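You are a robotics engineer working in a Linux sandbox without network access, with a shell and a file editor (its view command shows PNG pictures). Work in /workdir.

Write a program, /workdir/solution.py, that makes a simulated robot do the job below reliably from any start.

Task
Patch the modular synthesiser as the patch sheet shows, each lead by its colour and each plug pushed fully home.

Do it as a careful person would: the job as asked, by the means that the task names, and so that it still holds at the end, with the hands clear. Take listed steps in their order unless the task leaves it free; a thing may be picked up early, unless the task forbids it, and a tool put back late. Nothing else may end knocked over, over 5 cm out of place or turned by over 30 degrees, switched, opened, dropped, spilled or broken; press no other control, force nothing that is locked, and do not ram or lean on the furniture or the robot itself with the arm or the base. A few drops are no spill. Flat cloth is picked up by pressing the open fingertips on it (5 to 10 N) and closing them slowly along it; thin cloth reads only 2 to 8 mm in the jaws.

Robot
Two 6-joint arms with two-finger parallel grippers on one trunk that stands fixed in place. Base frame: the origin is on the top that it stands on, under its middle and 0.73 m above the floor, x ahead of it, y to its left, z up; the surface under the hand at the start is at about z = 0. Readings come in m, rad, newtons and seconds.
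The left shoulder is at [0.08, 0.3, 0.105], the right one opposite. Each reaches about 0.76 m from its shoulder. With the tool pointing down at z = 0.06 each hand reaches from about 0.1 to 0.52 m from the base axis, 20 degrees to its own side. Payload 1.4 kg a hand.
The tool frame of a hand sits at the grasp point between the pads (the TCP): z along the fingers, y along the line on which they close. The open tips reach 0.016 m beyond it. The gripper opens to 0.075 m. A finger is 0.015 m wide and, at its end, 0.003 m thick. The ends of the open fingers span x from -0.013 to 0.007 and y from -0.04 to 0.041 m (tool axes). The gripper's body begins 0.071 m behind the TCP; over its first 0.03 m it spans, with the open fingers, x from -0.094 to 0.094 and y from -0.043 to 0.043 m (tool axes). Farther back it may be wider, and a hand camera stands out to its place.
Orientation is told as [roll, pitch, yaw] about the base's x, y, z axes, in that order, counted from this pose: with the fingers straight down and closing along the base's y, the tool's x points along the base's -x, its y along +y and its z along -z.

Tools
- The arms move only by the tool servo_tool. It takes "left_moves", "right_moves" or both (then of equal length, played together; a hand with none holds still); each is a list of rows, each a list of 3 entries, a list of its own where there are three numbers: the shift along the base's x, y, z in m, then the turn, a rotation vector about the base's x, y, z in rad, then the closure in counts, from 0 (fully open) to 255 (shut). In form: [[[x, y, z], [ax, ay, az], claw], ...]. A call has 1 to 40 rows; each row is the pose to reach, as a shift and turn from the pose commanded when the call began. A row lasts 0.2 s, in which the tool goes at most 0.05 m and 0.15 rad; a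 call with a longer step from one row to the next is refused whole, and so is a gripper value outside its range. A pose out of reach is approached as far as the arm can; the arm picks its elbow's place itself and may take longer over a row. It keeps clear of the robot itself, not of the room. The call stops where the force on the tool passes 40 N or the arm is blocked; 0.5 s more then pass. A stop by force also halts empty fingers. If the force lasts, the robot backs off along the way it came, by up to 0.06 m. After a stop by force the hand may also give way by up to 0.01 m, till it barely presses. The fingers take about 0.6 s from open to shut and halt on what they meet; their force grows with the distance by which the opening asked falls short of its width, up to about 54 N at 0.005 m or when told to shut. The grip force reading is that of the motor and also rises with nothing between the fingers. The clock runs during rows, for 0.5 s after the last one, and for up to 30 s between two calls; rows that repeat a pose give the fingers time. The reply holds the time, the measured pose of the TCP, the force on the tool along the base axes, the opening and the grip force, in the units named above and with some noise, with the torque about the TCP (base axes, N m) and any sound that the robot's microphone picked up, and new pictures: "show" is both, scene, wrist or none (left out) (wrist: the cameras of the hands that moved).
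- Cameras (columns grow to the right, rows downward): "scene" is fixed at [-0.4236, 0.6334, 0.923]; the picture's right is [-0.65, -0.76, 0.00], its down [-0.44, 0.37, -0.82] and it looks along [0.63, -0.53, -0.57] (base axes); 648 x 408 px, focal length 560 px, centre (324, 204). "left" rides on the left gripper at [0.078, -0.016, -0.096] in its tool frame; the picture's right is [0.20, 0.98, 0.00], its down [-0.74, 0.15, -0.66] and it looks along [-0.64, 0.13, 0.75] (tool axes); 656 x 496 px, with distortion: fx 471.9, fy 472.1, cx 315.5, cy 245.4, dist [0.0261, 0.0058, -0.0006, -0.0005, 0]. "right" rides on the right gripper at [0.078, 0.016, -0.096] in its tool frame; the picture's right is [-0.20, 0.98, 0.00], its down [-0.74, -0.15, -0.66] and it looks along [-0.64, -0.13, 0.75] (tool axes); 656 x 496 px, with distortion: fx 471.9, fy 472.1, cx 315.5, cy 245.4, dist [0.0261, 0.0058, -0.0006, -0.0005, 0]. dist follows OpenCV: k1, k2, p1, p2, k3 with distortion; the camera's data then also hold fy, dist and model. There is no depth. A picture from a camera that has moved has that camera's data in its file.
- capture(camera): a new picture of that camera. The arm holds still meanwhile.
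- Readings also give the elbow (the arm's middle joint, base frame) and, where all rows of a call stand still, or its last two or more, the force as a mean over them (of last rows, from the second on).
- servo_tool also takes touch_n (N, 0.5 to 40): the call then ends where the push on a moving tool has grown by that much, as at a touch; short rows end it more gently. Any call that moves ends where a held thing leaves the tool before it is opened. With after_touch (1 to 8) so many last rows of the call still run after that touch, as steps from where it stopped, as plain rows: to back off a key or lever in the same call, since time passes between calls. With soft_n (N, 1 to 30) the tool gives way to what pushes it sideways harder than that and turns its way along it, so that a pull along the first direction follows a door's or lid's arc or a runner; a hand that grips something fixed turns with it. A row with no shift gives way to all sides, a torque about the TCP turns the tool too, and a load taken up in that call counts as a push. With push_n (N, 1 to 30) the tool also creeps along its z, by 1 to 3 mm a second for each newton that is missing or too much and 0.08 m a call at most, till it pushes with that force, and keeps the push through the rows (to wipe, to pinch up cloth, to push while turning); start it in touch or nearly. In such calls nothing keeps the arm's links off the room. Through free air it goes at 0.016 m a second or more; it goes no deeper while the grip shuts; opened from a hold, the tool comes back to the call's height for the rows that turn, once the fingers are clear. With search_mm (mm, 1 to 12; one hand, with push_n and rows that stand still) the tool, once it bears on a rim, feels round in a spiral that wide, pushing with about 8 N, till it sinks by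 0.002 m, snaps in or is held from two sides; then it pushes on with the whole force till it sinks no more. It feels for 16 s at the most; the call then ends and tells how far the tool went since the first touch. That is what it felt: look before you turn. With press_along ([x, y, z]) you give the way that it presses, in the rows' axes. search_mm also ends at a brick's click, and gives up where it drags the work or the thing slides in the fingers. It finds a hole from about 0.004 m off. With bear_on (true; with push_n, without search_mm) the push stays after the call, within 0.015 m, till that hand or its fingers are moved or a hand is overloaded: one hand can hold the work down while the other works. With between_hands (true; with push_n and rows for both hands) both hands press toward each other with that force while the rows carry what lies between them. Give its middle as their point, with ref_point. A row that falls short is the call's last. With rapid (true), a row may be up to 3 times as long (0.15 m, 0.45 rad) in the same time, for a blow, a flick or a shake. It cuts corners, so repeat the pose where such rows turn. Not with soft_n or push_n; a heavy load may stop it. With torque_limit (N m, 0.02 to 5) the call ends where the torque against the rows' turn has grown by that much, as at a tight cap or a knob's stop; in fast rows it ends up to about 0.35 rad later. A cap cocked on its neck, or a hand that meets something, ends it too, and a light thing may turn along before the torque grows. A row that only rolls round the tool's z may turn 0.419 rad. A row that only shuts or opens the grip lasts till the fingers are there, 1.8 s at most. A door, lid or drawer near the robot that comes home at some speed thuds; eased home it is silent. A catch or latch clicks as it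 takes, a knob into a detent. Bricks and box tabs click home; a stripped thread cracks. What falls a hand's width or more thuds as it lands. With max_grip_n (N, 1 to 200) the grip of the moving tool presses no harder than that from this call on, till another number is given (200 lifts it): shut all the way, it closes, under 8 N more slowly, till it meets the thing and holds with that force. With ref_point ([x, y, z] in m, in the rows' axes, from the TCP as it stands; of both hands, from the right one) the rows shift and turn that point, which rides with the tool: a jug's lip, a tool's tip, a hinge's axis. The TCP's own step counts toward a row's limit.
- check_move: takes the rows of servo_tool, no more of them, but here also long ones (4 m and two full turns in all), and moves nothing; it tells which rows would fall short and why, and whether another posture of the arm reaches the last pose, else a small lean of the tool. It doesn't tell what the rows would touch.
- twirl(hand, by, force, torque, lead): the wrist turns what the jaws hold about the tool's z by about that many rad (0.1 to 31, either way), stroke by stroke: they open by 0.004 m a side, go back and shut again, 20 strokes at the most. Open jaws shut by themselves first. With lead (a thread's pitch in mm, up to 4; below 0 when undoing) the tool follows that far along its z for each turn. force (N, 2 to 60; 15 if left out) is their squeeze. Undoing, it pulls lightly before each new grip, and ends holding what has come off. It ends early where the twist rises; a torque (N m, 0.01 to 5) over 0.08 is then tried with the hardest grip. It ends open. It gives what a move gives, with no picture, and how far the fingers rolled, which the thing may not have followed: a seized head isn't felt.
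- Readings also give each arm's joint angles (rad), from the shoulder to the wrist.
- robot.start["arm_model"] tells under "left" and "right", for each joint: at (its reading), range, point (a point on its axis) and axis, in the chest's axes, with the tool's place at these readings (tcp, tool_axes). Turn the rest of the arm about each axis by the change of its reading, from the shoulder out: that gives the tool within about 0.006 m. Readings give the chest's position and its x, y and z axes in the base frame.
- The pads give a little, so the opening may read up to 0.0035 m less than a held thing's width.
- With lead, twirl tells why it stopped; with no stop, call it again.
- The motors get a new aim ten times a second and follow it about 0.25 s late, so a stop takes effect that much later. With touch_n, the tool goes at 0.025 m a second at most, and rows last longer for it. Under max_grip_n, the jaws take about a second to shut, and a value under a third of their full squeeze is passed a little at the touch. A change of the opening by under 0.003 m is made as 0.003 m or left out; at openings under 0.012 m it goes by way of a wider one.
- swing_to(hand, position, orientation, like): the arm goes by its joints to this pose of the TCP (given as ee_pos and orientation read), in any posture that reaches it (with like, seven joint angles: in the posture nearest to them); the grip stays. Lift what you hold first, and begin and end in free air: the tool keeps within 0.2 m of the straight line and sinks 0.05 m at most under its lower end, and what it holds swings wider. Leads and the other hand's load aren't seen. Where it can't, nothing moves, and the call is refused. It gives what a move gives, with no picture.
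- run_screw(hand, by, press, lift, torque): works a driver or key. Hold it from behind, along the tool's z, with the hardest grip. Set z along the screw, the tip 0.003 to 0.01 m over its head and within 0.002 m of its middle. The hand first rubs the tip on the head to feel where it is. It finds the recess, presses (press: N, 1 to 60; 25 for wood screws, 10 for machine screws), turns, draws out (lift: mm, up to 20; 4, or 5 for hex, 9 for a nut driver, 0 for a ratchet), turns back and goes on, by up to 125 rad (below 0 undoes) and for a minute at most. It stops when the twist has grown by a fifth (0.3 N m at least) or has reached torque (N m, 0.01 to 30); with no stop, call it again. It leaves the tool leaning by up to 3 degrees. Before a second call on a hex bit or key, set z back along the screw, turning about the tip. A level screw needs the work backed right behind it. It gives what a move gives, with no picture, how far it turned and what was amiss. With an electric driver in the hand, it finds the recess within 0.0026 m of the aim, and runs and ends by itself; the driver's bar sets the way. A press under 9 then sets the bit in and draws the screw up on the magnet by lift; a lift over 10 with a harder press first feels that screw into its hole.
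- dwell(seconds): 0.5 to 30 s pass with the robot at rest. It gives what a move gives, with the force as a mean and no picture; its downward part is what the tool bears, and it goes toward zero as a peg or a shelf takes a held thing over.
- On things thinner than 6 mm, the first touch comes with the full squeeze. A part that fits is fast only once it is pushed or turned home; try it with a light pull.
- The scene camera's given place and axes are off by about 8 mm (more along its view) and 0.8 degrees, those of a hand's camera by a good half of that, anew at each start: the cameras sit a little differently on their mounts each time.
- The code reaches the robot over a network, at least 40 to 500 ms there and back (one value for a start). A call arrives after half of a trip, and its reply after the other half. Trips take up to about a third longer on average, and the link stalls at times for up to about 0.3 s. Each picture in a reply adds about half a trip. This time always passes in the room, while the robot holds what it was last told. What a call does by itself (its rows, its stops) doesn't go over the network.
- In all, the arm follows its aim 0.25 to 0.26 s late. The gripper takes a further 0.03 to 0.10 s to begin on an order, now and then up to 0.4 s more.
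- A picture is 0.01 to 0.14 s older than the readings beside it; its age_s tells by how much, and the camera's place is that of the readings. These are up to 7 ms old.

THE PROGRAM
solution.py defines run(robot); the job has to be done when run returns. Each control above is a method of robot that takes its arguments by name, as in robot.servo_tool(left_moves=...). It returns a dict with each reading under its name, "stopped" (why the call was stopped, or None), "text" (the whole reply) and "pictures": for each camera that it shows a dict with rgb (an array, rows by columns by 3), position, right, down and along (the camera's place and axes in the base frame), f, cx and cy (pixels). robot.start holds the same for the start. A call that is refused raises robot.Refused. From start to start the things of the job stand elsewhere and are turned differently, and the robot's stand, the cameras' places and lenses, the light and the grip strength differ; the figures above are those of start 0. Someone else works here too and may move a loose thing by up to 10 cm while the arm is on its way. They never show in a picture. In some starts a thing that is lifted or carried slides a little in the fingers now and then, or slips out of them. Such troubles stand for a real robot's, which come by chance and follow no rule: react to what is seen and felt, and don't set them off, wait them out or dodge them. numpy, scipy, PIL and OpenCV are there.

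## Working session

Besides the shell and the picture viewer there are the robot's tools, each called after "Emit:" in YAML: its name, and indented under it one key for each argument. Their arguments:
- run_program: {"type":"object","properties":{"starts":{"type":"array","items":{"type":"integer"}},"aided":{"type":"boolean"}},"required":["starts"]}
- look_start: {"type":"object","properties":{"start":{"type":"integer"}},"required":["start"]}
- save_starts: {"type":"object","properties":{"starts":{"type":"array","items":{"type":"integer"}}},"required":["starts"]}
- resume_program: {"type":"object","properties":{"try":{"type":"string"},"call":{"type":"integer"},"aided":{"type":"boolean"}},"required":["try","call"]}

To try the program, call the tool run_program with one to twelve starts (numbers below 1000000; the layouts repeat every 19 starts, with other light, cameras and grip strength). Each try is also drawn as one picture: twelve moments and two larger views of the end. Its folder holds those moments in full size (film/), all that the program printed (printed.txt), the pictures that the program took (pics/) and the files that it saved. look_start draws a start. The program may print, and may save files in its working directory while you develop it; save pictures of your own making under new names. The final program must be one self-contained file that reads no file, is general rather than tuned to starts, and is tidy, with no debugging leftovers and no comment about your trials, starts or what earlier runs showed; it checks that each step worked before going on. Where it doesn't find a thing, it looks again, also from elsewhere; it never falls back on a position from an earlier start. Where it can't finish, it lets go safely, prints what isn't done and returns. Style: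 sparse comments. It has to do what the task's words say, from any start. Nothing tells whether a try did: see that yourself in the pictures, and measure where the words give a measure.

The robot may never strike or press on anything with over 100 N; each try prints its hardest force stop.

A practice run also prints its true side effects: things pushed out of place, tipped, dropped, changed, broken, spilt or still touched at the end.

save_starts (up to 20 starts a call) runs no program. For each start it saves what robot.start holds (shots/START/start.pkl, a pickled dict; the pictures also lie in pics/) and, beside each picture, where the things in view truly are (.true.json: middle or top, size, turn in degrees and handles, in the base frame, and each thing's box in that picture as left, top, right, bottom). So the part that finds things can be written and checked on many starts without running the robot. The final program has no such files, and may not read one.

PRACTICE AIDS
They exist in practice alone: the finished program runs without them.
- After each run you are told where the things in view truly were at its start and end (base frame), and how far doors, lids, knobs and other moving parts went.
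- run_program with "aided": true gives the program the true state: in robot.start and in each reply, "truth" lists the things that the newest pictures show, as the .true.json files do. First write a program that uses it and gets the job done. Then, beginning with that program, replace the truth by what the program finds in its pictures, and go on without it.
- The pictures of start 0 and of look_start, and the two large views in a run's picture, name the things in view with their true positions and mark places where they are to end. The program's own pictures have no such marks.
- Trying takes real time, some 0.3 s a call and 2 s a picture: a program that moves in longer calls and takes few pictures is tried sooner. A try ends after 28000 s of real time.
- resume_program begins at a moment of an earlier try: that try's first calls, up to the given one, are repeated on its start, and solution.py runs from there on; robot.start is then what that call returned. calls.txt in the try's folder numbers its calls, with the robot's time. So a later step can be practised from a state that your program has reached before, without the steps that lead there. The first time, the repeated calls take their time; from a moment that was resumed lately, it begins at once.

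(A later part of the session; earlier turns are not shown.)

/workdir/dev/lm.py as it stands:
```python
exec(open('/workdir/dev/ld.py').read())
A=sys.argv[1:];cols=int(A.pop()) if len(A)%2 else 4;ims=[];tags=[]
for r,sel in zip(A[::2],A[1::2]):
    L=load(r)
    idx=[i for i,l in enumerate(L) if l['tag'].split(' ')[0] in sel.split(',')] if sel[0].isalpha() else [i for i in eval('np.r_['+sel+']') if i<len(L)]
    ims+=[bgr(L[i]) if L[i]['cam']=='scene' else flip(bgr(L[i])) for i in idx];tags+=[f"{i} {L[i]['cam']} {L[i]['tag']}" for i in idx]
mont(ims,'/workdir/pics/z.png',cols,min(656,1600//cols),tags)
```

```bash
cd /workdir; sed -n '401,$p' src/e_job.py
```

```text
        """Swing the lightly held plug toward the fingers' line by stroking its pin against the synthesiser's cheek."""
        hold = arm.hold
        centre, axis = in_hand(hold)
        reach = (centre - PINCH) @ axis + PIN_END

        def poses(p, R, x, oblique, first):
            azimuth = heading(R[:, 0]) + arm.side * (np.pi / 2 - oblique)
            tilt, last = max(hold[3] - first, rad(35)), slant - rad(20) - 0.4 * (oblique - rad(5))
            low = reach * np.cos(tilt) - 0.035
            stations = ((0.08, 0.02, first), (0.043, low, first), (reach * np.sin(tilt) - 0.006, low, first),
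                        (0.003, 0.0, first), (0.011, -0.002, last))
            spot = p + R @ [x, arm.side * HALF_WIDTH, 0]
            return [(spot + out * direction(azimuth) + z * UP - facing(azimuth, lean) @ PINCH, facing(azimuth, lean)) for out, z, lean in stations]

        def joints_for(stations):
            path = [arm.nearest(*pose, arm.seed(*pose))[0] for pose in stations]
            return path[:-1] + [arm.pushing(path[-1], (5 + effort) * unit(level(stations[0][1][:, 0])), PINCH)]

        def possible(way):
            stations = poses(self.panel.p, self.panel.R, *way)[1::3]
            qs = [arm.solve(*pose, 0.06) for pose in stations]
            return all(q is not None for q in qs) and self.room.clearance(arm, qs[0]) > 0 and arm.within_limits(joints_for(stations)[-1])

        ways = [(x, rad(oblique), np.clip(hold[3] - rad(45), 0, rad(most)))
                for oblique in (5, 12, 20, 28, 36, 45) for most in (20, 13, 5) for x in (0.0, 0.045, -0.045)]
        way = next(filter(possible, ways), None)
        p, R = self.panel.at(-0.05, arm.side * (HALF_WIDTH - 0.03), 0.11), self.panel.R @ facing(rad(12) * arm.side)
        p[0] = max(p[0], 0.17)
        found = way and self.room.travel(arm, arm.nearest(p, R, arm.seed(p, R))[0], 0.12, step=0.025) and self.panel.confirm(arm.look())
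        D('wipe',way and (way[0],deg(way[1:])),deg(slant),'found',found and mm(found[0]-self.panel.p)) #DBG
        if not found:
            return self.find_panel_again(arm)
        path = joints_for(poses(*found, *way))
        if arm.send(arm.through([self.room.raised(arm, path[0], 0.15), *path[:2]], 0.025)):
            arm.grip(255, max(2 - effort, 1))
            arm.send(arm.through(path[2:], 0.005))
        D('   wiped',mm((arm.place_of(PINCH)-found[0])@found[1]-[0,HALF_WIDTH*arm.side,0]),deg(np.arcsin(-arm.pose()[1][2,0])),arm.read('contact_force'),arm.read('gripper_force'),arm.read('opening')) #DBG
        arm.send(arm.through([arm.shifted(arm.joints(), 0.08 * arm.side * self.panel.R[:, 1] + 0.016 * UP)], 0.015), max_grip_n=200)
        arm.hold = np.r_[WIPED, slant + rad(8), 0]
        return arm.see_hold(colour) or self.measure(arm, colour)

    def approaches(self, arm, jack, hold):
        """Tool axes that set the held plug upright into the jack, best first."""
        centre, axis = in_hand(hold)
        found = []
        for azimuth in rad(np.arange(-120, 121, 10)):
            R = facing(azimuth, hold[3])
            R = turn_onto(R @ axis, -UP) @ R
            p = self.panel.jack(jack) + HOME_Z * UP - R @ centre
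            q = arm.solve(p, R, 0.1)
            if q is None or arm.nearest(p + 0.03 * UP, R, q, 0.08)[1] > 1e-3:
                continue
            pressing = arm.pushing(q, -25 * UP, centre)
            middles, radii = arm.spheres(pressing, 0.012)
            trunk = (trunk_distance(middles) - radii)[:-2].min()
            room = self.room.clearance(arm, q, 0.022)
            sight = self.room.distance(np.linspace(p + R @ arm.eye, self.panel.jack(jack), 20)[:-5]).min()
            if room > -0.004 and trunk > -0.012 and arm.within_limits(pressing):
                found.append((0.7 * abs(azimuth - rad(30) * arm.side) + 400 * max(0.008 - room, -trunk, 0) + 200 * max(0.008 - sight, 0), R))
        return [R for _, R in sorted(found, key=lambda option: option[0])]

    def stir(self, arm, radius):
        """Circle with the pin just over the panel, to push cables away from the jack."""
        q = arm.shifted(arm.aimed_joints(), -0.001 * UP)
        shifts = [radius * min(turn / 3, 1) * direction(turn) for turn in np.arange(0.4, 9.5, 0.4)] + [0.003 * UP]
        arm.send(arm.through([arm.shifted(q, self.panel.R @ np.minimum(shift, [0.015, 1, 1])) for shift in shifts], 0.01))
        D('   stir') #DBG

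    def carry(self, arm, jack, R, trailing):
        """Bring the plug over the jack; low along its row if the lead's other plug is to stay on the table."""
        centre, axis = in_hand(arm.hold)
        x, y, _ = JACKS[jack]
        low = trailing and not any(JACKS[other, 0] == x and arm.side * (JACKS[other, 1] - y) > 0 for other in self.room.seated)
        for aside in [arm.side * (HALF_WIDTH + 0.01)] * low + [y]:
            p = self.panel.at(x, aside, 0.025) - R @ (centre + PIN_END * axis)
            if not self.room.travel(arm, arm.nearest(p, R, arm.seed(p, R))[0], p[2] if low else 0.165, step=0.025):
                return False
        return True

    def insert(self, arm, jack, effort):
        """Lower the plug into the jack by sight and press it home."""
        colour = G['colour'] #DBG
        centre, axis = in_hand(arm.hold)
        tip = centre + PIN_END * axis
        D('insert',colour,jack,'az',deg(heading(-arm.pose()[1][:,0])),'tip',mm(tip)) #DBG
        arm.events["snap"] = push = misses = stirs = 0
        for step in range(32):
            view = arm.look()
            found = self.panel.confirm(view)
            if not found or not arm.holds_plug() or misses > 3 or step > 12 + 5 * (misses + stirs):
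                D('   lost',found is None,misses) #DBG
                break
            origin, axes = found
            off = (arm.place_of(tip) - origin) @ axes - JACKS[jack]
            upright = turn_onto(arm.pose()[1] @ axis, -axes[:, 2])
            D('   off',mm(off),'DOWN' if push else '','tilt',deg(norm(rotvec(upright))),'shift',mm(origin+axes@JACKS[jack]-self.panel.jack(jack)),arm.read('contact_force'),deg(arm.drag)) #DBG
            if push and off[2] < -0.0035:
                if self.press(arm, tip, -axes[:, 2]):
                    return True
                arm.look();truth(arm,colour) #DBG
                break
            if push == 6 and norm(off[:2]) < 0.002:
                push = 14
                arm.send(arm.through([arm.pushing(arm.joints(), -push * axes[:, 2], tip)], 0.006))
            elif push:
                # The pin stands on the panel, which shows how far from the camera its end is.
                p, R = arm.pose()
                tip += 0.7 * ((view.on_plane(view.pixels(p + R @ tip), origin, axes[:, 2])[0] - p) @ R - tip)
                D('   tip',mm(tip));truth(arm,colour) #DBG
                arm.creep(0.007 * UP)
                push, misses = 0, misses + 1
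            elif off[2] > 0.013 or norm(rotvec(upright)) > rad(3.5):
                aim, aimed = arm.pose(arm.aimed_joints())
                arm.bring(tip, aim + aimed @ tip - axes @ (off - 0.009 * UP), upright @ aimed, 0.006)
            elif norm(off[:2]) > 0.0012 or off[2] > 0.006:
                arm.adjust(-axes @ (off - 0.0035 * UP))
            elif stirs < (2 if cable_under(view, arm.place_of(tip)) else bool(effort)):
                self.stir(arm, 0.016 + 0.006 * (stirs > 0 or effort > 1))
                stirs += 1
            else:
                push = 6
                arm.creep(-axes @ (off + 0.004 * UP))
                D('   landed',mm((arm.place_of(tip) - origin) @ axes - JACKS[jack]),arm.read('contact_force')) #DBG
                arm.send(arm.through([arm.pushing(arm.joints() + arm.drag, -push * axes[:, 2], tip)], 0.006))
        if not self.draw_out(arm):
            return True
        if not found:
            self.find_panel_again(arm)
        return False

    def press(self, arm, tip, way):
        """Push harder and harder until the plug snaps home."""
        for force in (15, 22, 27, 31):
            if not arm.events["snap"]:
                arm.send(arm.through([arm.pushing(arm.joints(), force * way, tip)], 0.008))
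                D('   press',force,arm.read('contact_force')) #DBG
        arm.send(arm.through([arm.shifted(arm.joints(), 0.004 * UP)], 0.015))
        return arm.events["snap"] > 0

    def next_jack(self, arm, colour):
        """The open jack from which the cable will hang out farthest toward this arm's side."""
        def overhang(jack):
            options = self.approaches(arm, jack, np.r_[WIPED, rad(30), 0])
            return arm.side * (JACKS[jack, 1] - 0.1 * options[0][1, 0]) if options else -1

        return max(self.open_jacks(colour), key=overhang)

    def plug_in(self, arm, colour):
        """Bring what the hand has taken to the lead's next jack."""
        jack, first = self.next_jack(arm, colour), len(self.open_jacks(colour)) == 2
        usable = 0 < arm.hold[3] < rad(100) and arm.holds_plug()
        known = usable and arm.see_hold(colour)
        if first:
            self.haul(arm)
        self.last_seen[colour] = self.landing(arm, 0.24)
        known = known or usable and self.measure(arm, colour)
        wipes, tried = 0, []
        while known and len(tried) < 3:
            slants = (slant for slant in rad([26, 32, 38, 44]) if self.approaches(arm, jack, np.r_[WIPED, slant - rad(3), 0]))
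            slant = next(slants, rad(30))
            options = self.approaches(arm, jack, arm.hold)
            if wipes < 3 and arm.hold[3] > max(slant + rad(4), rad(40 + 2 * wipes) if options else 0):
                known, wipes = self.wipe(arm, colour, slant, wipes), wipes + 1
                continue
            if not options or arm.hold[3] > rad(52):
                break
            R = min(options, key=lambda R: sum(angle_between(R[:, 1], other[:, 1]) < rad(15) for other in tried))
            if self.carry(arm, jack, R, first) and self.insert(arm, jack, len(tried)):
                self.room.seated[jack] = colour
                self.let_go(arm)
                truth(arm,colour,1) #DBG
                if not arm.events["snap"]:
                    self.revisit(arm, jack)
                return True
            tried.append(R)
            known = self.measure(arm, colour)
        return False

    def open_jacks(self, colour):
        return [jack for jack in self.patch[colour] if jack not in self.room.seated]

    def order(self):
        """The unfinished leads, far rows first and from left to right, so that they get in each other's way least."""
        return sorted(filter(self.open_jacks, self.patch), key=lambda colour: (-JACKS[self.patch[colour], 0].min(), min(self.patch[colour])))

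    def advance(self, arm, colour):
        across = len(self.open_jacks(colour)) == 2 and arm.side * JACKS[self.patch[colour], 1].mean() < -0.01
        return self.take(arm, colour) and (self.hand_over if across else self.plug_in)(arm, colour)

    def make_sure(self, arm, colour, jack):
        """Press on a plug that isn't seen home. The second time, set it anew, for a cable may be caught under it."""
        self.doubts[jack] += 1
        return not self.revisit(arm, jack, pull=self.doubts[jack] == 2) or self.plug_in(arm, colour)

    def attempt(self, step, arm, colour, *more):
        """One go at a lead. It ends with the hand empty."""
        checkpoint(colour) #DBG
        try:
            self.room.park(self.room.other(arm))
            if step(arm, colour, *more):
                failed(False) #DBG
                return True
        except (arm.robot.Refused, ValueError, cv2.error) as error:
            print(f"A go at the {colour} lead broke off: {error}")
            D('ERROR',traceback.format_exc()) #DBG
        if arm.holds_something():
            self.lay_down(arm, colour)
        elif arm.claw == 255:
            self.let_go(arm)
        self.find_panel_again(arm)
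        failed(True) #DBG
        return False

    def hand_for(self, colour):
        """The arm on whose side the lead is plugged in or lies; now and then the other one if that gets nowhere."""
        places = [self.panel.jack(jack) for jack in self.patch[colour] if jack in self.room.seated]
        aside = self.panel.local(places[0] if places else self.last_seen.get(colour, self.panel.p))[1]
        return self.arms[bool(aside < 0) != (self.misses[colour] % 8 == 5)]

    def inspect(self):
        """Strike off the plugs whose jacks are seen empty. Gives those that aren't seen standing fully home either."""
        unseen = set(self.room.seated)
        for azimuths, arm, turn in product(((-30, -65), (5, -90)), self.arms, (0, 1)):
            nearest = [jack for jack in unseen if arm.side * JACKS[jack, 1] > -COLUMN]
            if not nearest:
                continue
            self.room.park(self.room.other(arm))
            view = self.room.look_at(arm, self.panel.at(*JACKS[nearest].mean(0)), 0.25, rad(azimuths[turn]) * arm.side, rad(42))
            found = view and (self.panel.confirm(view) or self.panel.track(view, *self.panel.search(view)))
            if found:
                self.panel.place(*found)
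                rings = panel_rings(view)
                for jack in list(unseen):
                    place = found[0] + found[1] @ JACKS[jack]
                    if stands_home(view, self.room.seated[jack], place):
                        unseen.remove(jack)
                    elif (norm(rings - view.pixels(place), axis=1) < 3).any():
                        unseen.remove(jack)
                        self.last_seen[self.room.seated.pop(jack)] = place
            D('inspect',bool(found),unseen) #DBG
        return unseen

    def check(self):
        """Look the plugs over and see to the doubtful ones. True if none needed that."""
        for arm in self.arms:
            arm.events["pop"] = 0
        self.unseen = self.inspect()
        doubtful = {jack: self.room.seated[jack] for jack in self.unseen if self.doubts[jack] < 3}
        for jack, colour in doubtful.items():
            aside = 2 * JACKS[self.patch[colour], 1].sum() - JACKS[jack, 1]
            self.attempt(self.make_sure, self.arms[bool(aside < 0)], colour, jack)
        return not doubtful

    def work(self):
        for _ in range(7):
            for colour in self.order():
                failures = 0
                while self.open_jacks(colour) and failures < 6:
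                    failures += not self.attempt(self.advance, self.hand_for(colour), colour)
                if any(arm.events["pop"] for arm in self.arms):
                    break
            if self.check() and not self.order():
                return

    def finish(self):
        for arm in self.arms:
            if arm.holds_something():
                self.let_go(arm)
            self.room.park(arm)
        if not self.patch:
            print("Not done: the synthesiser or its patch sheet wasn't made out, so nothing is patched.")
        for colour, jacks in self.patch.items():
            if self.open_jacks(colour):
                print(f"Not done: {len(self.open_jacks(colour))} plug(s) of the {colour} lead.")
            elif self.unseen.intersection(jacks):
                print(f"Not confirmed: a plug of the {colour} lead couldn't be seen to stand fully home.")
        scene(self.arms[0].robot,'end');print(len(self.room.seated),'seated;',G['fails'],'fails') #DBG


def run(robot):
    job = Job(robot)
    try:
        if any(job.survey() for _ in range(3)) and job.read_patch():
            job.find_leads()
            job.work()
    finally:
        job.finish()
```

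```bash
cd /workdir; cat src/b_vision.py
```

```text
def disc(size):
    return cv2.getStructuringElement(cv2.MORPH_ELLIPSE, (size, size))


class View:
    """A picture, with the camera's place p and axes R in the base frame."""

    def __init__(self, picture, p, R, gains, fingers=()):
        self.p, self.R = p, R
        self.rgb = picture["rgb"].astype(np.float32) * np.float32(gains)
        self.f = picture["f"]
        self.K = np.array([[self.f, 0, picture["cx"]], [0, picture.get("fy", self.f), picture["cy"]], [0, 0, 1.0]])
        self.dist = np.array(picture.get("dist", np.zeros(5)), float)
        self.smooth = cv2.GaussianBlur(self.rgb, (0, 0), 0.7)
        self.grey = self.smooth.mean(2)
        self.hsv = cv2.cvtColor(self.smooth / 255, cv2.COLOR_RGB2HSV)
        self.hand = cv2.dilate(self.silhouettes(fingers), disc(5))

    def silhouettes(self, solids):
        mask = np.zeros(self.grey.shape, np.uint8)
        for points in solids:
            uv = self.pixels(points[self.depth(points) > 0.015])
            if len(uv) > 2:
                cv2.fillConvexPoly(mask, cv2.convexHull(uv.round().astype(np.int32)), 1)
        return mask

    def rays(self, uv):
        flat = cv2.undistortPoints(np.asarray(uv, float).reshape(-1, 1, 2), self.K, self.dist).reshape(-1, 2)
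        return np.c_[flat, np.ones(len(flat))] @ self.R.T

    def on_plane(self, uv, point, normal=UP):
        rays = self.rays(uv)
        return self.p + rays * ((point - self.p) @ normal / np.minimum(rays @ normal, -1e-3))[:, None]

    def depth(self, points):
        return (points - self.p) @ self.R[:, 2]

    def lens(self, local):
        z = np.maximum(local[..., 2], 1e-3)
        x, y = local[..., 0] / z, local[..., 1] / z
        k1, k2, p1, p2, k3 = self.dist
        r = np.minimum(x * x + y * y, 4)
        gain = 1 + r * (k1 + r * (k2 + r * k3))
        u = x * gain + 2 * p1 * x * y + p2 * (r + 2 * x * x)
        v = y * gain + p1 * (r + 2 * y * y) + 2 * p2 * x * y
        return np.stack([u * self.K[0, 0] + self.K[0, 2], v * self.K[1, 1] + self.K[1, 2]], -1)

    def pixels(self, points):
        return self.lens((points - self.p) @ self.R)

    def inside(self, uv, border=0):
        rows, columns = self.grey.shape
        return ((uv >= border) & (uv <= np.array([columns, rows]) - 1 - border)).all(-1)

    def sees(self, points, border=5):
        uv = self.pixels(points)
        return (self.depth(points) > 0.03) & self.inside(uv, border) & (sample(self.hand, uv) < 0.5)

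    def mask(self, colour, dimmest=0.1):
        low, high, saturation = COLOURS[colour]
        hue = (self.hsv[..., 0] - low) % 360
        return ((hue < high - low) & (self.hsv[..., 1] > saturation) & (self.hsv[..., 2] > dimmest)).astype(np.uint8)

    def dark(self):
        return ((self.grey < 85) & (self.smooth.max(2) - self.smooth.min(2) < 22)).astype(np.uint8)


def sample(image, uv):
    flat = np.clip(uv, -9, 9999).astype(np.float32).reshape(-1, *np.atleast_2d(uv).shape[-2:])
    values = cv2.remap(image.astype(np.float32, copy=False), flat[..., 0], flat[..., 1], cv2.INTER_LINEAR)
    return values.reshape(np.shape(uv)[:-1] + image.shape[2:])


def find_fingertip(dark, near):
    """The end of the dark finger that comes into the picture from below."""
    u, v = np.round(near).astype(int)
    window = cv2.morphologyEx(dark[v - 50:v + 70, u - 70:u + 70], cv2.MORPH_OPEN, np.ones((3, 3), np.uint8))
    labels = cv2.connectedComponents(window)[1]
    bottom = labels[-1][labels[-1] > 0]
    if not len(bottom):
        return None
    finger = labels == np.bincount(bottom).argmax()
    widths = finger.sum(1)
    top = np.argmax(widths > 0)
    if not 0 < top < 100 or not 7 < widths[top + 4] < 20 or not 15 < widths[top + 15] < 36:
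        return None
    columns = np.nonzero(finger[top + 1:top + 5])[1]
    return np.array([u - 70 + columns.mean(), v - 50 + top + 0.5 - min(widths[top] / 7, 1)])


def find_rings(view):
    """Grey rings round a dark hole on a light ground: column, row and width in pixels."""
    ground = cv2.morphologyEx(cv2.GaussianBlur(view.grey, (0, 0), 1.2), cv2.MORPH_CLOSE, np.ones((71, 71), np.uint8))
    shade = view.grey / np.maximum(ground, 1)
    turns = np.linspace(0, 2 * np.pi, 32, endpoint=False)
    radii = np.linspace(0, 1.4, 29)
    rings = []
    for threshold in (0.8, 0.72, 0.62):
        for outline in cv2.findContours((shade < threshold).astype(np.uint8), cv2.RETR_LIST, cv2.CHAIN_APPROX_NONE)[0]:
            if not 16 < len(outline) < 260:
                continue
            centre, (a, b), slant = cv2.fitEllipse(outline)
            if min(a, b) < max(3.5, 0.18 * max(a, b)) or abs(cv2.contourArea(outline) / (np.pi * a * b / 4) - 1) > 0.12:
                continue
            if any(norm(np.subtract(centre, ring[:2])) < ring[2] / 2 for ring in rings):
                continue
            spokes = np.c_[(a / 2 + 0.4) * np.cos(turns), (b / 2 + 0.4) * np.sin(turns)] @ yawed(rad(slant))[:2, :2].T
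            profile = sample(shade, centre + spokes[:, None] * radii[:, None])
            core, band, outer = profile[:, :4].mean(), np.median(profile[:, 14:17]), np.median(profile[:, 25:])
            if core > band - 0.08 or band > outer - 0.15 or profile[:, 15].std() > 0.08 or profile[:, 25].std() > 0.09:
                continue
            edge = radii[16] + 0.05 * (np.clip((outer - profile[:, 16:26]) / (outer - band), 0, 1).sum(1) - 0.5)
            centre, size, _ = cv2.fitEllipse((centre + spokes * edge[:, None]).astype(np.float32))
            rings.append((*centre, max(size)))
    return np.array(rings).reshape(-1, 3)


def refine_pose(view, points, uv, R, t):
    turn, shift = cv2.solvePnPRefineLM(np.ascontiguousarray(points), np.ascontiguousarray(uv), view.K, view.dist,
                                       rotvec(R).reshape(3, 1), t.reshape(3, 1).copy())
    return rot(turn.ravel()), shift.ravel()


def grid_matches(view, uv, origin, axes, scale=1.0, slack=1.2):
    """Ways to lay the jacks' pattern over marks that lie near a plane, fullest first: (jacks, marks, place, axes)."""
    if len(uv) < 4:
        return []
    spots = (view.on_plane(uv, origin, axes[:, 2]) - origin) @ axes @ [1, 1j, 0]
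    pattern = JACKS * scale
    grid = pattern @ [1, 1j, 0]
    guesses = {}
    for a in spots:
        for turn in np.r_[(spots - a) / (1j * COLUMN), (spots - a) / ROW] / scale:
            if 0.7 < abs(turn) < 1.4 and abs(np.angle(turn)) < 0.75:
                for node in grid:
                    gaps = abs((a + (grid - node) * turn)[:, None] - spots)
                    hit = np.nonzero(gaps.min(1) < 0.011)[0]
                    if len(hit) >= 4:
                        guesses[tuple(hit), tuple(gaps.argmin(1)[hit])] = a - node * turn, np.angle(turn)
    found = {}
    for (hit, seen), (centre, yaw) in sorted(guesses.items(), key=lambda guess: -len(guess[0][0]))[:60]:
        R, t = view.R.T @ axes @ yawed(yaw), view.R.T @ (origin + axes @ [centre.real, centre.imag, 0] - view.p)
        for tolerance in (6, 2 * slack, slack):
            R, t = refine_pose(view, pattern[list(hit)], uv[list(seen)], R, t)
            gaps = norm(view.lens(pattern @ R.T + t)[:, None] - uv, axis=2)
            hit = np.nonzero(gaps.min(1) < tolerance)[0]
            seen = gaps.argmin(1)[hit]
            if len(hit) < 4:
                break
        if len(hit) >= 4 and (view.R @ R)[:, 2] @ axes[:, 2] > 0.97:
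            found[tuple(hit), tuple(seen)] = hit, seen, view.p + view.R @ t, view.R @ R
    return sorted(found.values(), key=lambda match: -len(match[0]))


def panel_rings(view):
    rings = find_rings(view)
    if not len(rings):
        return rings[:, :2]
    depths = view.depth(view.on_plane(rings[:, :2], PANEL_Z * UP))
    return rings[abs(rings[:, 2] * depths / view.f / 0.012 - 1) < 0.35, :2]


def read_sheet(view, origin, axes):
    """The drawing's place and axes and, if all of it is in view, the jacks of each colour."""
    size = 0.017 * view.f / view.depth(origin)
    marks, colours = list(find_rings(view)[:, :2]), {}
    for colour in COLOURS:
        dots = cv2.morphologyEx(view.mask(colour), cv2.MORPH_OPEN, disc(int(0.4 * size) | 1))
        for middle in cv2.connectedComponentsWithStats(dots)[3][1:]:
            colours[len(marks)] = colour
            marks.append(middle)
    matches = grid_matches(view, np.array(marks), origin, axes, SHEET_SCALE, slack=2.5)
    if not matches or (len(matches) > 1 and len(matches[1][0]) == len(matches[0][0])):
        return None
    jacks, seen, p, R = matches[0]
    patch = {}
    for jack, mark in zip(jacks, seen):
        if mark in colours:
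            patch.setdefault(colours[mark], []).append(int(jack))
    nodes = SHEET_SCALE * JACKS @ R.T + p
    dotted = sum(sample(view.mask(colour), view.pixels(nodes)) > 0.5 for colour in COLOURS).sum()
    whole = view.sees(nodes).all() and dotted == 2 * len(patch) and all(len(pair) == 2 for pair in patch.values())
    return p, R, patch if whole else {}


def stands_home(view, colour, jack):
    """Whether a plug of that colour is seen standing on the jack at that place with no gap under its body."""
    sight = view.p - jack
    rim = jack + [BODY_R * direction(heading(sight) + turn) for turn in (-0.6, -0.3, 0, 0.3, 0.6)]
    heights = np.r_[-0.002, 0.0026:0.008:0.001, 0.012:0.025:0.003]
    coloured = sample(view.mask(colour, 0.06), view.pixels(rim[:, None] + np.outer(heights, UP))) > 0.5
    feet = ~coloured[:, 0] & coloured[:, 1:7].all(1)
    return angle_between(sight, UP) > rad(28) and feet.sum() > 1 and coloured[:, 7:].mean() > 0.5


def cable_under(view, tip):
    """Whether a cable seems to pass under the body of an upright plug whose pin ends there."""
    toward = unit(level(view.p - tip))
    columns = [aside * np.cross(UP, toward) + np.outer(np.linspace(-0.002, top, 16), UP)
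               for aside, top in ((-0.009, 0.02), (-0.003, 0.012), (0.003, 0.012), (0.009, 0.02))]
    uv = view.pixels(tip + BODY_R * toward + columns)
    return any((sample(view.mask(colour), uv).sum(1) > 1).sum() > 1 for colour in COLOURS)


def local_mean(image, where, sigma):
    weight = where.astype(np.float32)
    total = cv2.GaussianBlur(image * weight[..., None], (0, 0), sigma)
    return total / (cv2.GaussianBlur(weight, (0, 0), sigma)[..., None] + 1e-6)


class Outline:
    """How far each pixel is covered by one colour, to fit plugs to."""

    def __init__(self, view, colour, dimmest=0.1):
        self.view, self.saturation = view, COLOURS[colour][2]
        self.mask = cv2.morphologyEx(view.mask(colour, dimmest), cv2.MORPH_OPEN, np.ones((2, 2), np.uint8), anchor=(0, 0))
        self.mask = cv2.morphologyEx(view.mask(colour, dimmest) & cv2.dilate(self.mask, disc(5)), cv2.MORPH_CLOSE, disc(5))
        core, outside = cv2.erode(self.mask, disc(3)), cv2.dilate(self.mask, disc(7)) == 0
        behind = local_mean(view.rgb, outside, 2.0)
        span = local_mean(view.rgb, core, 2.0) - behind
        self.cover = np.clip(((view.smooth - behind) * span).sum(2) / ((span * span).sum(2) + 1), 0, 1)
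        self.cover[outside] = 0
        self.cover[cv2.erode(core, disc(3)) > 0] = 1
        self.known = cv2.dilate(view.hand & (self.mask == 0), disc(5)) == 0

    def distance(self, uv, centre, axis):
        """How far outside a plug's silhouette these pixels lie."""
        across = unit(np.cross(axis, self.view.p - centre))
        turns = np.linspace(0, 2 * np.pi, 24, endpoint=False)
        circle = np.outer(np.cos(turns), across) + np.outer(np.sin(turns), np.cross(axis, across))
        nearest = np.inf
        for part in PLUG:
            rim = self.view.pixels(centre + part[:, :1, None] * axis + part[:, 1:, None] * circle).reshape(-1, 2)
            hull = rim[cv2.convexHull(rim.astype(np.float32), returnPoints=False).ravel()]
            normals = (np.roll(hull, -1, axis=0) - hull)[:, ::-1] * [1, -1]
            normals /= norm(normals, axis=1, keepdims=True) + 1e-12
            nearest = np.minimum(nearest, (uv @ normals.T - (hull * normals).sum(1)).max(1))
        return nearest

    def band(self, centre, axis, reach, step):
        """The pixels near a plug's outline, their distance from it, and which of them can be seen."""
        ends = self.view.pixels(np.array([centre + 0.013 * axis, centre - 0.026 * axis]))
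        extra = 1.3 * BODY_R * self.view.f / self.view.depth(centre) + reach
        low, high = np.clip([ends.min(0) - extra, ends.max(0) + extra], -100, 800).astype(int)
        uv = np.mgrid[low[0]:high[0] + 1:step, low[1]:high[1] + 1:step].reshape(2, -1).T
        uv = uv[((uv - ends[1]) @ (ends[0] - ends[1]) > 0) | (norm(uv - ends.mean(0), axis=1) < extra)]
        distance = self.distance(uv, centre, axis)
        uv, distance = uv[abs(distance) < reach], distance[abs(distance) < reach]
        seen = self.view.inside(uv)
        seen[seen] = self.known[uv[seen, 1], uv[seen, 0]]
        return uv, distance, seen

    def fit(self, pose_of, x, prior, blurs=(0.2, 0.12, 0.06, 0.03, 0.0)):
        """The parameters x whose plug, as pose_of gives it, fits the colour's edges best."""
        x = np.array(x, float)
        for blur in blurs:
            centre, axis = pose_of(x)
            if not 0.06 < self.view.depth(centre) < 0.8:
                break
            soft = max(blur * 2 * BODY_R * self.view.f / self.view.depth(centre), 0.7)
            step = max(1, int(soft))
            uv, _, seen = self.band(centre, axis, 3 * soft + 1, step)
            uv = uv[seen]
            if len(uv) < 20:
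                break
            cover = self.cover[uv[:, 1], uv[:, 0]]

            def residuals(y):
                model = 0.5 - 0.5 * np.tanh(self.distance(uv, *pose_of(y)) / (2 * soft))
                return np.r_[(model - cover) * step * 1.2 / np.sqrt(soft), prior(y)]

            for _ in range(3):
                r = residuals(x)
                J = np.array([(residuals(x + 1e-6 * e) - r) / 1e-6 for e in np.eye(len(x))]).T
                change = np.linalg.lstsq(J, -r, rcond=None)[0]
                x = next((x + k * change for k in (0.8, 0.3) if norm(residuals(x + k * change)) < norm(r)), x)
        return x

    def judge(self, centre, axis):
        """The share of a plug's outline that is in view, and the share of that which doesn't fit."""
        if not 0.06 < self.view.depth(centre) < 0.8:
            return 0.0, 1.0
        slack = max(0.0004 * self.view.f / self.view.depth(centre), 0.8)
        uv, distance, seen = self.band(centre, axis, 3.5 * slack, 1)
        clear = seen & (abs(distance) > slack)
        if clear.sum() < 20:
            return 0.0, 1.0
        wrong = (self.cover[uv[clear, 1], uv[clear, 0]] > 0.5) != (distance[clear] < 0)
        middle, tail = self.view.pixels(np.array([centre, centre - 0.02 * axis]))
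        crossed = (distance[clear] > 0) & ((uv[clear] - middle) @ (tail - middle) > 0)
        return seen.mean(), np.mean(wrong * np.where(crossed, 0.3, 1))

    def plugs(self, ignored):
        """The plugs in view, as (centre, axis toward the pin), and the places of what may be more of them."""
        view = self.view
        rows, columns = np.nonzero(self.mask)
        if not len(rows):
            return [], []
        uv = np.c_[columns, rows]
        thickness = cv2.distanceTransform(self.mask, cv2.DIST_L2, 5)[rows, columns]
        depths = np.minimum(view.depth(view.on_plane(uv, BODY_R * UP)), 0.5)
        core = np.zeros_like(self.mask)
        core[rows, columns] = thickness * depths / view.f > 0.0043
        count, labels = cv2.connectedComponents(core & (ignored == 0))
        blobs = [(labels[rows, columns] == label, True) for label in range(1, count)]
        plugs, hints = [], []
        while blobs:
            blob, whole = blobs.pop()
            widest = thickness[blob].max()
            part = blob & (thickness > 0.75 * widest)
            if part.sum() < 10 or view.hsv[rows[part], columns[part], 1].mean() < self.saturation + 0.04:
                continue
            ray = view.rays(uv[part].mean(0))[0]
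            middle = view.p + ray * min(BODY_R * view.f / widest, depths[part].mean())
            if middle[2] > 0.12 or view.depth(middle) > 0.48:
                continue
            azimuth = heading(np.linalg.eigh(np.cov(view.on_plane(uv[part], middle)[:, :2].T))[1][:, 1])
            plug = self.best_plug(middle if whole else view.p + ray * depths[part].mean(), azimuth, lying=not whole)
            if plug is None and whole:
                # It may be two plugs that lie against each other: try the blob's ends one by one.
                hints.append(view.p + ray * min(1.5 * view.depth(middle), depths[part].mean()))
                ends = [uv[blob].mean(0)]
                for _ in range(3):
                    ends.append(uv[blob][norm(uv[blob][:, None] - ends, axis=2).min(1).argmax()])
                    blobs.append((blob & (norm(uv - ends[-1], axis=1) * depths < 0.021 * view.f), False))
            elif plug and all(norm(plug[0] - other[0]) > 0.011 for other in plugs):
                plugs.append(plug)
        return plugs, hints

    def misfit(self, uv, centre, axis):
        model = 0.5 - 0.5 * np.tanh(self.distance(uv, centre, axis) / 1.4)
        return ((model - self.cover[uv[:, 1], uv[:, 0]]) ** 2).sum()

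    def best_plug(self, middle, azimuth, lying):
        def pose_of(x):
            return x[:3], direction(x[3], x[4])

        sight = unit(middle - self.view.p)
        across = unit(direction(azimuth) - sight * (direction(azimuth) @ sight))
        spread = [0.02, 0.02, 0.0005, 1, 0.01] if lying else [0.02, 0.02, 0.01, 1, 0.4]
        fits = []
        for turn in rad([25, -25, 155, -155]):
            axis = direction(azimuth + turn) if lying else across * np.cos(turn) + sight * np.sin(turn)
            guess = np.r_[middle, heading(axis), np.arcsin(axis[2])]
            plug = pose_of(self.fit(pose_of, guess, lambda x: (x - guess) / spread))
            seen, wrong = self.judge(*plug)
            least = 0.62 if self.view.sees(plug[0] + 0.016 * plug[1]) else 0.75
            if seen > least and wrong < (0.115 if lying else 0.065) and -0.02 < plug[0][2] < 0.12:
                fits.append(plug)
        if not fits:
            return None
        uv, _, seen = self.band(*fits[0], 6, 1)
        self.dbg=[(round(self.misfit(uv[seen], *plug)),round(np.degrees(np.arcsin(plug[1][2])))) for plug in fits] #DBG
        return min(fits, key=lambda plug: self.misfit(uv[seen], *plug))


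def in_hand(x):
    """A held plug's centre and axis in the tool's frame, from its place, its slant and its skew."""
    slant, skew = x[..., 3], x[..., 4]
    return x[..., :3], np.stack([np.sin(slant) * np.cos(skew), np.sin(skew), np.cos(slant) * np.cos(skew)], -1)


def plug_edges():
    """Points on a plug's edges: along, across and toward the camera, the normal along and across, and a weight."""
    half = [(s, 1.75, 0, 0, 1, 1.0) for s in np.linspace(18, 24, 5)] + [(s, 1.75, 0, 0, 1, -0.7) for s in (27.5, 29, 30.5)]
    half += [(26.7, 0.3, 0, 1, 0, 2.5), (25.9, 1.15, 0, 0.5, 0.87, 1.5)]
    half += [(s, 5.8, 0, 0, 1, 0.6) for s in np.linspace(-13, 12, 12)] + [(s, 6.35 + 0.155 * s, 0, 0, 1, 0.5) for s in (-17.5, -19.5, -21.5)]
    half += [(s, r, np.sqrt(5.8 ** 2 - r ** 2), np.sign(s), 0, weight) for s, weight in ((-14.6, 0.8), (12.8, 1.0)) for r in np.linspace(2.4, 5.2, 5)]
    return np.vstack([np.array(half) * [0.001, 0.001 * side, 0.001, 1, side, 1] for side in (1, -1)])


EDGES = plug_edges()


def edge_strengths(view, image, centre, axis):
    """For many poses of a plug, how much the image's channels step across each point of its edges."""
    along, aside, toward, forward, sideways, _ = EDGES.T[..., None]
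    centre, axis = centre[:, None], axis[:, None]
    across = np.cross(axis, view.p - centre)
    across /= norm(across, axis=2, keepdims=True)
    face_seen = ((view.p - centre) * axis).sum(2, keepdims=True) > along
    points = centre + along * axis + aside * across + toward * np.where(face_seen & (along > 0), -1, 1) * np.cross(across, axis)
    step = 0.0004 * (forward * axis + sideways * across)
    return sample(image, view.pixels(points - step)) - sample(image, view.pixels(points + step))


def fit_hold(view, image, p, R, slant):
    """The score and the hold (see in_hand) of the plug of about that slant whose edges fit the image best."""
    front = (EDGES[:, 0] > 0) & (EDGES[:, 2] > 0)
    guess = np.r_[-0.004, 0, 0.016, slant, 0]
    spread = np.diag([0.0035, 0.0005, 0.006, 0.08, 0.018])
    spread[:3, :3] = spread[:3, :3] @ rot([0, -slant, 0])
    random = np.random.default_rng(0)
    trials = 1.3 * random.normal(size=(2500, 5))
    for width in 0.5 * 0.72 ** np.arange(11):
        centre, axis = in_hand(guess + trials @ spread)
        steps = edge_strengths(view, image, p + centre @ R.T, axis @ R.T)
        scores = (1 - 1.5 / (1.5 + norm(steps[..., :3], axis=2))) @ EDGES[:, 5] + 0.5 * steps[:, front, 3].sum(1)
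        order = np.argsort(0.1 * (trials ** 2).sum(1) - scores)
        best = trials[order[:25]]
        trials = np.vstack([best, np.repeat(best, 24, axis=0) + width * random.normal(size=(600, 5)) * random.random((600, 5))
                            + 0.7 * (random.choice(best, 600) - random.choice(best, 600)) * (width < 0.3)])
    return scores[order[0]], guess + best[0] @ spread
```

```bash
cd /workdir; cp -r src /tmp/src_035; cat dev/ed.py; cat dev/t63.py; cat dev/t52.py; cat dev/ld.py; ls runs | tail -12
```

```text
def sub(f,a,b):
    f='/workdir/src/'+{'a':'a_geom','b':'b_vision','c':'c_arm','d':'d_scene','e':'e_job'}[f]+'.py' if len(f)==1 else f
    s=open(f).read(); assert s.count(a)==1,(f,a,s.count(a)); open(f,'w').write(s.replace(a,b))
def swap(f,start,end,b):
    f='/workdir/src/'+{'a':'a_geom','b':'b_vision','c':'c_arm','d':'d_scene','e':'e_job'}[f]+'.py' if len(f)==1 else f
    s=open(f).read(); assert s.count(start)==1,(f,start,s.count(start)); i=s.index(start); j=s.index(end,i+1) if end else len(s); open(f,'w').write(s[:i]+b+s[j:])
exec(open('/workdir/dev/ld.py').read())
for r in sorted(glob.glob('/workdir/runs/03[345]*')):
    r=r.split('/')[-1];L=load(r);o=[]
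    T=([t for l in L for t in l.get('truth',[]) if t['name']=='modular synthesiser']+[dict(centre=[9,9])])[0]
    for l in L[2:14]:
        v=vw(l);uv=panel_rings(v);M=grid_matches(v,uv,PANEL_Z*UP,np.eye(3))
        if not M: o.append('-');continue
        B=[m for m in M if len(m[0])==len(M[0][0])];d=min(norm(m[2][:2]-T['centre'][:2]) for m in B)
        o.append(f"{len(M[0][0])}/{len(uv)}{'u' if len(B)==1 else ''}:{d*1e3:.0f}")
    print(r[9:],*o)
exec(open('/workdir/dev/ld.py').read())
L=load(sys.argv[1]);col=sys.argv[2]
for i in eval('np.r_['+sys.argv[3]+']'):
    l=L[i];v=vw(l);p,R=l['pose'];o=Outline(v,col);P,H=o.plugs(0*v.hand)
    print(i,l['tag'],'tcp',mm(p).round(),R[:,2].round(2),'F',l[l['cam']+'_contact_force'],*[f"| {mm(c).round()} tool {mm((c-p)@R).round()} rise {deg(np.arcsin(a[2])):.0f} {np.round(o.judge(c,a),2)}" for c,a in P],'hints',*[mm(h).round() for h in H])
def D(*a): print(*a)
mm=lambda v:np.round(np.asarray(v)*1000,1);deg=lambda v:np.round(np.degrees(v),1)
import glob as _g
for _f in sorted(_g.glob('/workdir/src/*.py')): exec(compile(open(_f).read(),_f,'exec'))
import pickle,sys,time,glob,re;sys.path.insert(0,'/workdir/dev');from mont import mont
np.set_printoptions(precision=4,suppress=True,linewidth=200)
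def rundir(r): return glob.glob(f'/workdir/runs/{r}')[0] if glob.glob(f'/workdir/runs/{r}') else glob.glob(f'/workdir/runs/{r}*')[0]
def load(r):
    L=pickle.load(open(rundir(r)+'/log.pkl','rb'))
    for l in L: l['dir']=rundir(r)
    return L
ST=pickle.load(open('/workdir/shots/9/start.pkl','rb'))
def pic(l):
    p=l['pictures'][l['cam']]
    if 'rgb' not in p: p=dict(p,rgb=cv2.imread(sorted(glob.glob(l['dir']+'/pics/*.png'),key=lambda f:int(re.findall(r'(\d+)_\w+.png',f)[0]))[l['k']-l['total']])[...,::-1].copy())
    return p
def armof(l):
    rd=dict(ST);rd['arm_model']=l.get('arm_model',rd['arm_model']);a=Arm(None,l['cam'],rd);rd.update(l);p,R=l['pose']
    q=a.read_joints();a.offsets=a.chain.inverse(p,R,q,0,-1)[0]-q;a.eye=R.T@(l['vp']-p);a.eye_axes=R.T@l['vR'];a.gains=l['gains'];return a
def vw(l): return armof(l).view(pic(l))
def bgr(l): return np.ascontiguousarray(pic(l)['rgb'][...,::-1])
def flip(im): return np.ascontiguousarray(im[::-1,::-1])
def draw_plug(im,o,ce,ax,col=(255,255,0)):
    uv,d,seen=o.band(ce,ax,0.5,1);ok=o.view.inside(uv)
    im[uv[ok,1],uv[ok,0]]=(0,0,255);im[uv[seen,1],uv[seen,0]]=col
    cv2.circle(im,tuple(o.view.pixels(ce+PIN_END*ax).round().astype(int)),1,col,-1)
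def ckpt(run,call):
    class U(pickle.Unpickler):
        def find_class(s,m,n): return globals()[n] if n in('Job','Arm','Chain','Panel','Room') else super().find_class(m,n)
    j=U(open(rundir(run)+f'/ck{call}.pkl','rb')).load();j.panel.cells=Panel().cells;return j
033_start44
033_start46
033_start48
034_start16
034_start18
034_start26
034_start46
034_start59
035_start43
035_start49
035_start55
035_start60
```

```bash
cd /workdir; python3 dev/t63.py; grep -n "hover x" runs/035_start55/notes.txt | grep None | cut -c1-160; python3 dev/lm.py 035_start43 2:14 4
```

```text
44 13/13u:28 15/16u:25 15/16u:23 6/6:11 8/8:8 10/10:10 12/12u:8 16/16u:12 7/7:7 8/8u:11 8/8:8 14/14u:8
46 13/13u:28 12/12u:20 13/13u:21 6/8:8 8/8:10 8/8:16 14/15u:16 15/15u:15 7/7:10 10/10u:9 8/8:9 14/14u:6
48 11/12u:12446 14/15u:12445 15/16u:12446 6/6:12333 8/8:12372 10/10:12454 15/16u:12454 16/17u:12463 8/8:12452 10/10u:12440 8/8:12365 13/14u:12447
16 8/8:21 7/7:24 10/10u:23 12/12u:24 15/15u:23 7/7:11 8/8:11 8/8:13 15/15u:10 16/16u:22 7/7:5 9/9u:4
18 14/14u:16 14/14u:14 14/15u:14 6/7:8 8/8:7 9/9:8 14/16u:8 15/15u:9 7/7:5 9/9u:5 7/7:5 14/14u:4
26 16/16u:14 15/16u:16 15/16u:15 6/7:5 8/8:5 9/9:2 16/17u:2 16/16u:7 8/8:8 9/9u:7 8/9:11 14/14u:8
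46 11/12u:28 12/12u:21 12/12u:20 6/8:9 8/8:7 9/9:15 14/14u:18 15/15u:15 7/7:11 10/10u:9 8/8:10 14/14u:6
59 8/9:14 13/13u:7 13/14u:6 7/7:6 8/8:5 9/9:10 13/14u:10 15/15u:30 8/8:5 11/11u:4 9/9:2 14/14u:5
43 10/10u:12586 14/14u:12589 15/15u:12589 6/6:12492 8/8:12530 8/8:12601 15/15u:12599 11/11u:12597 5/5:12591 8/8:12597 8/8:12532 15/15u:12599
49 14/14u:12517 15/16u:12503 15/16u:12503 7/7:12413 9/9:12451 10/10:12532 15/15u:12533 15/15u:12561 7/7:12527 9/9u:12532 9/10:12458 14/14u:12539
55 13/13u:17 13/13u:14 14/15u:14 6/6:3 8/8:3 10/10:5 16/16u:4 16/16u:21 7/7:5 9/9u:11 8/8:12 14/14u:11
60 16/16u:22 15/16u:24 14/15u:23 6/7:9 8/8:12 10/10:9 14/14u:7 16/16u:8 8/8:10 10/10u:7 8/8:7 14/14u:5
486:[203 c641 t1115] hover x cost 1.288 76 [ 0.24  0.09 -0.97] skew 0 None
493:[206 c647 t1125] hover x cost 1.614 76 [ 0.24  0.09 -0.97] skew -12 None
```

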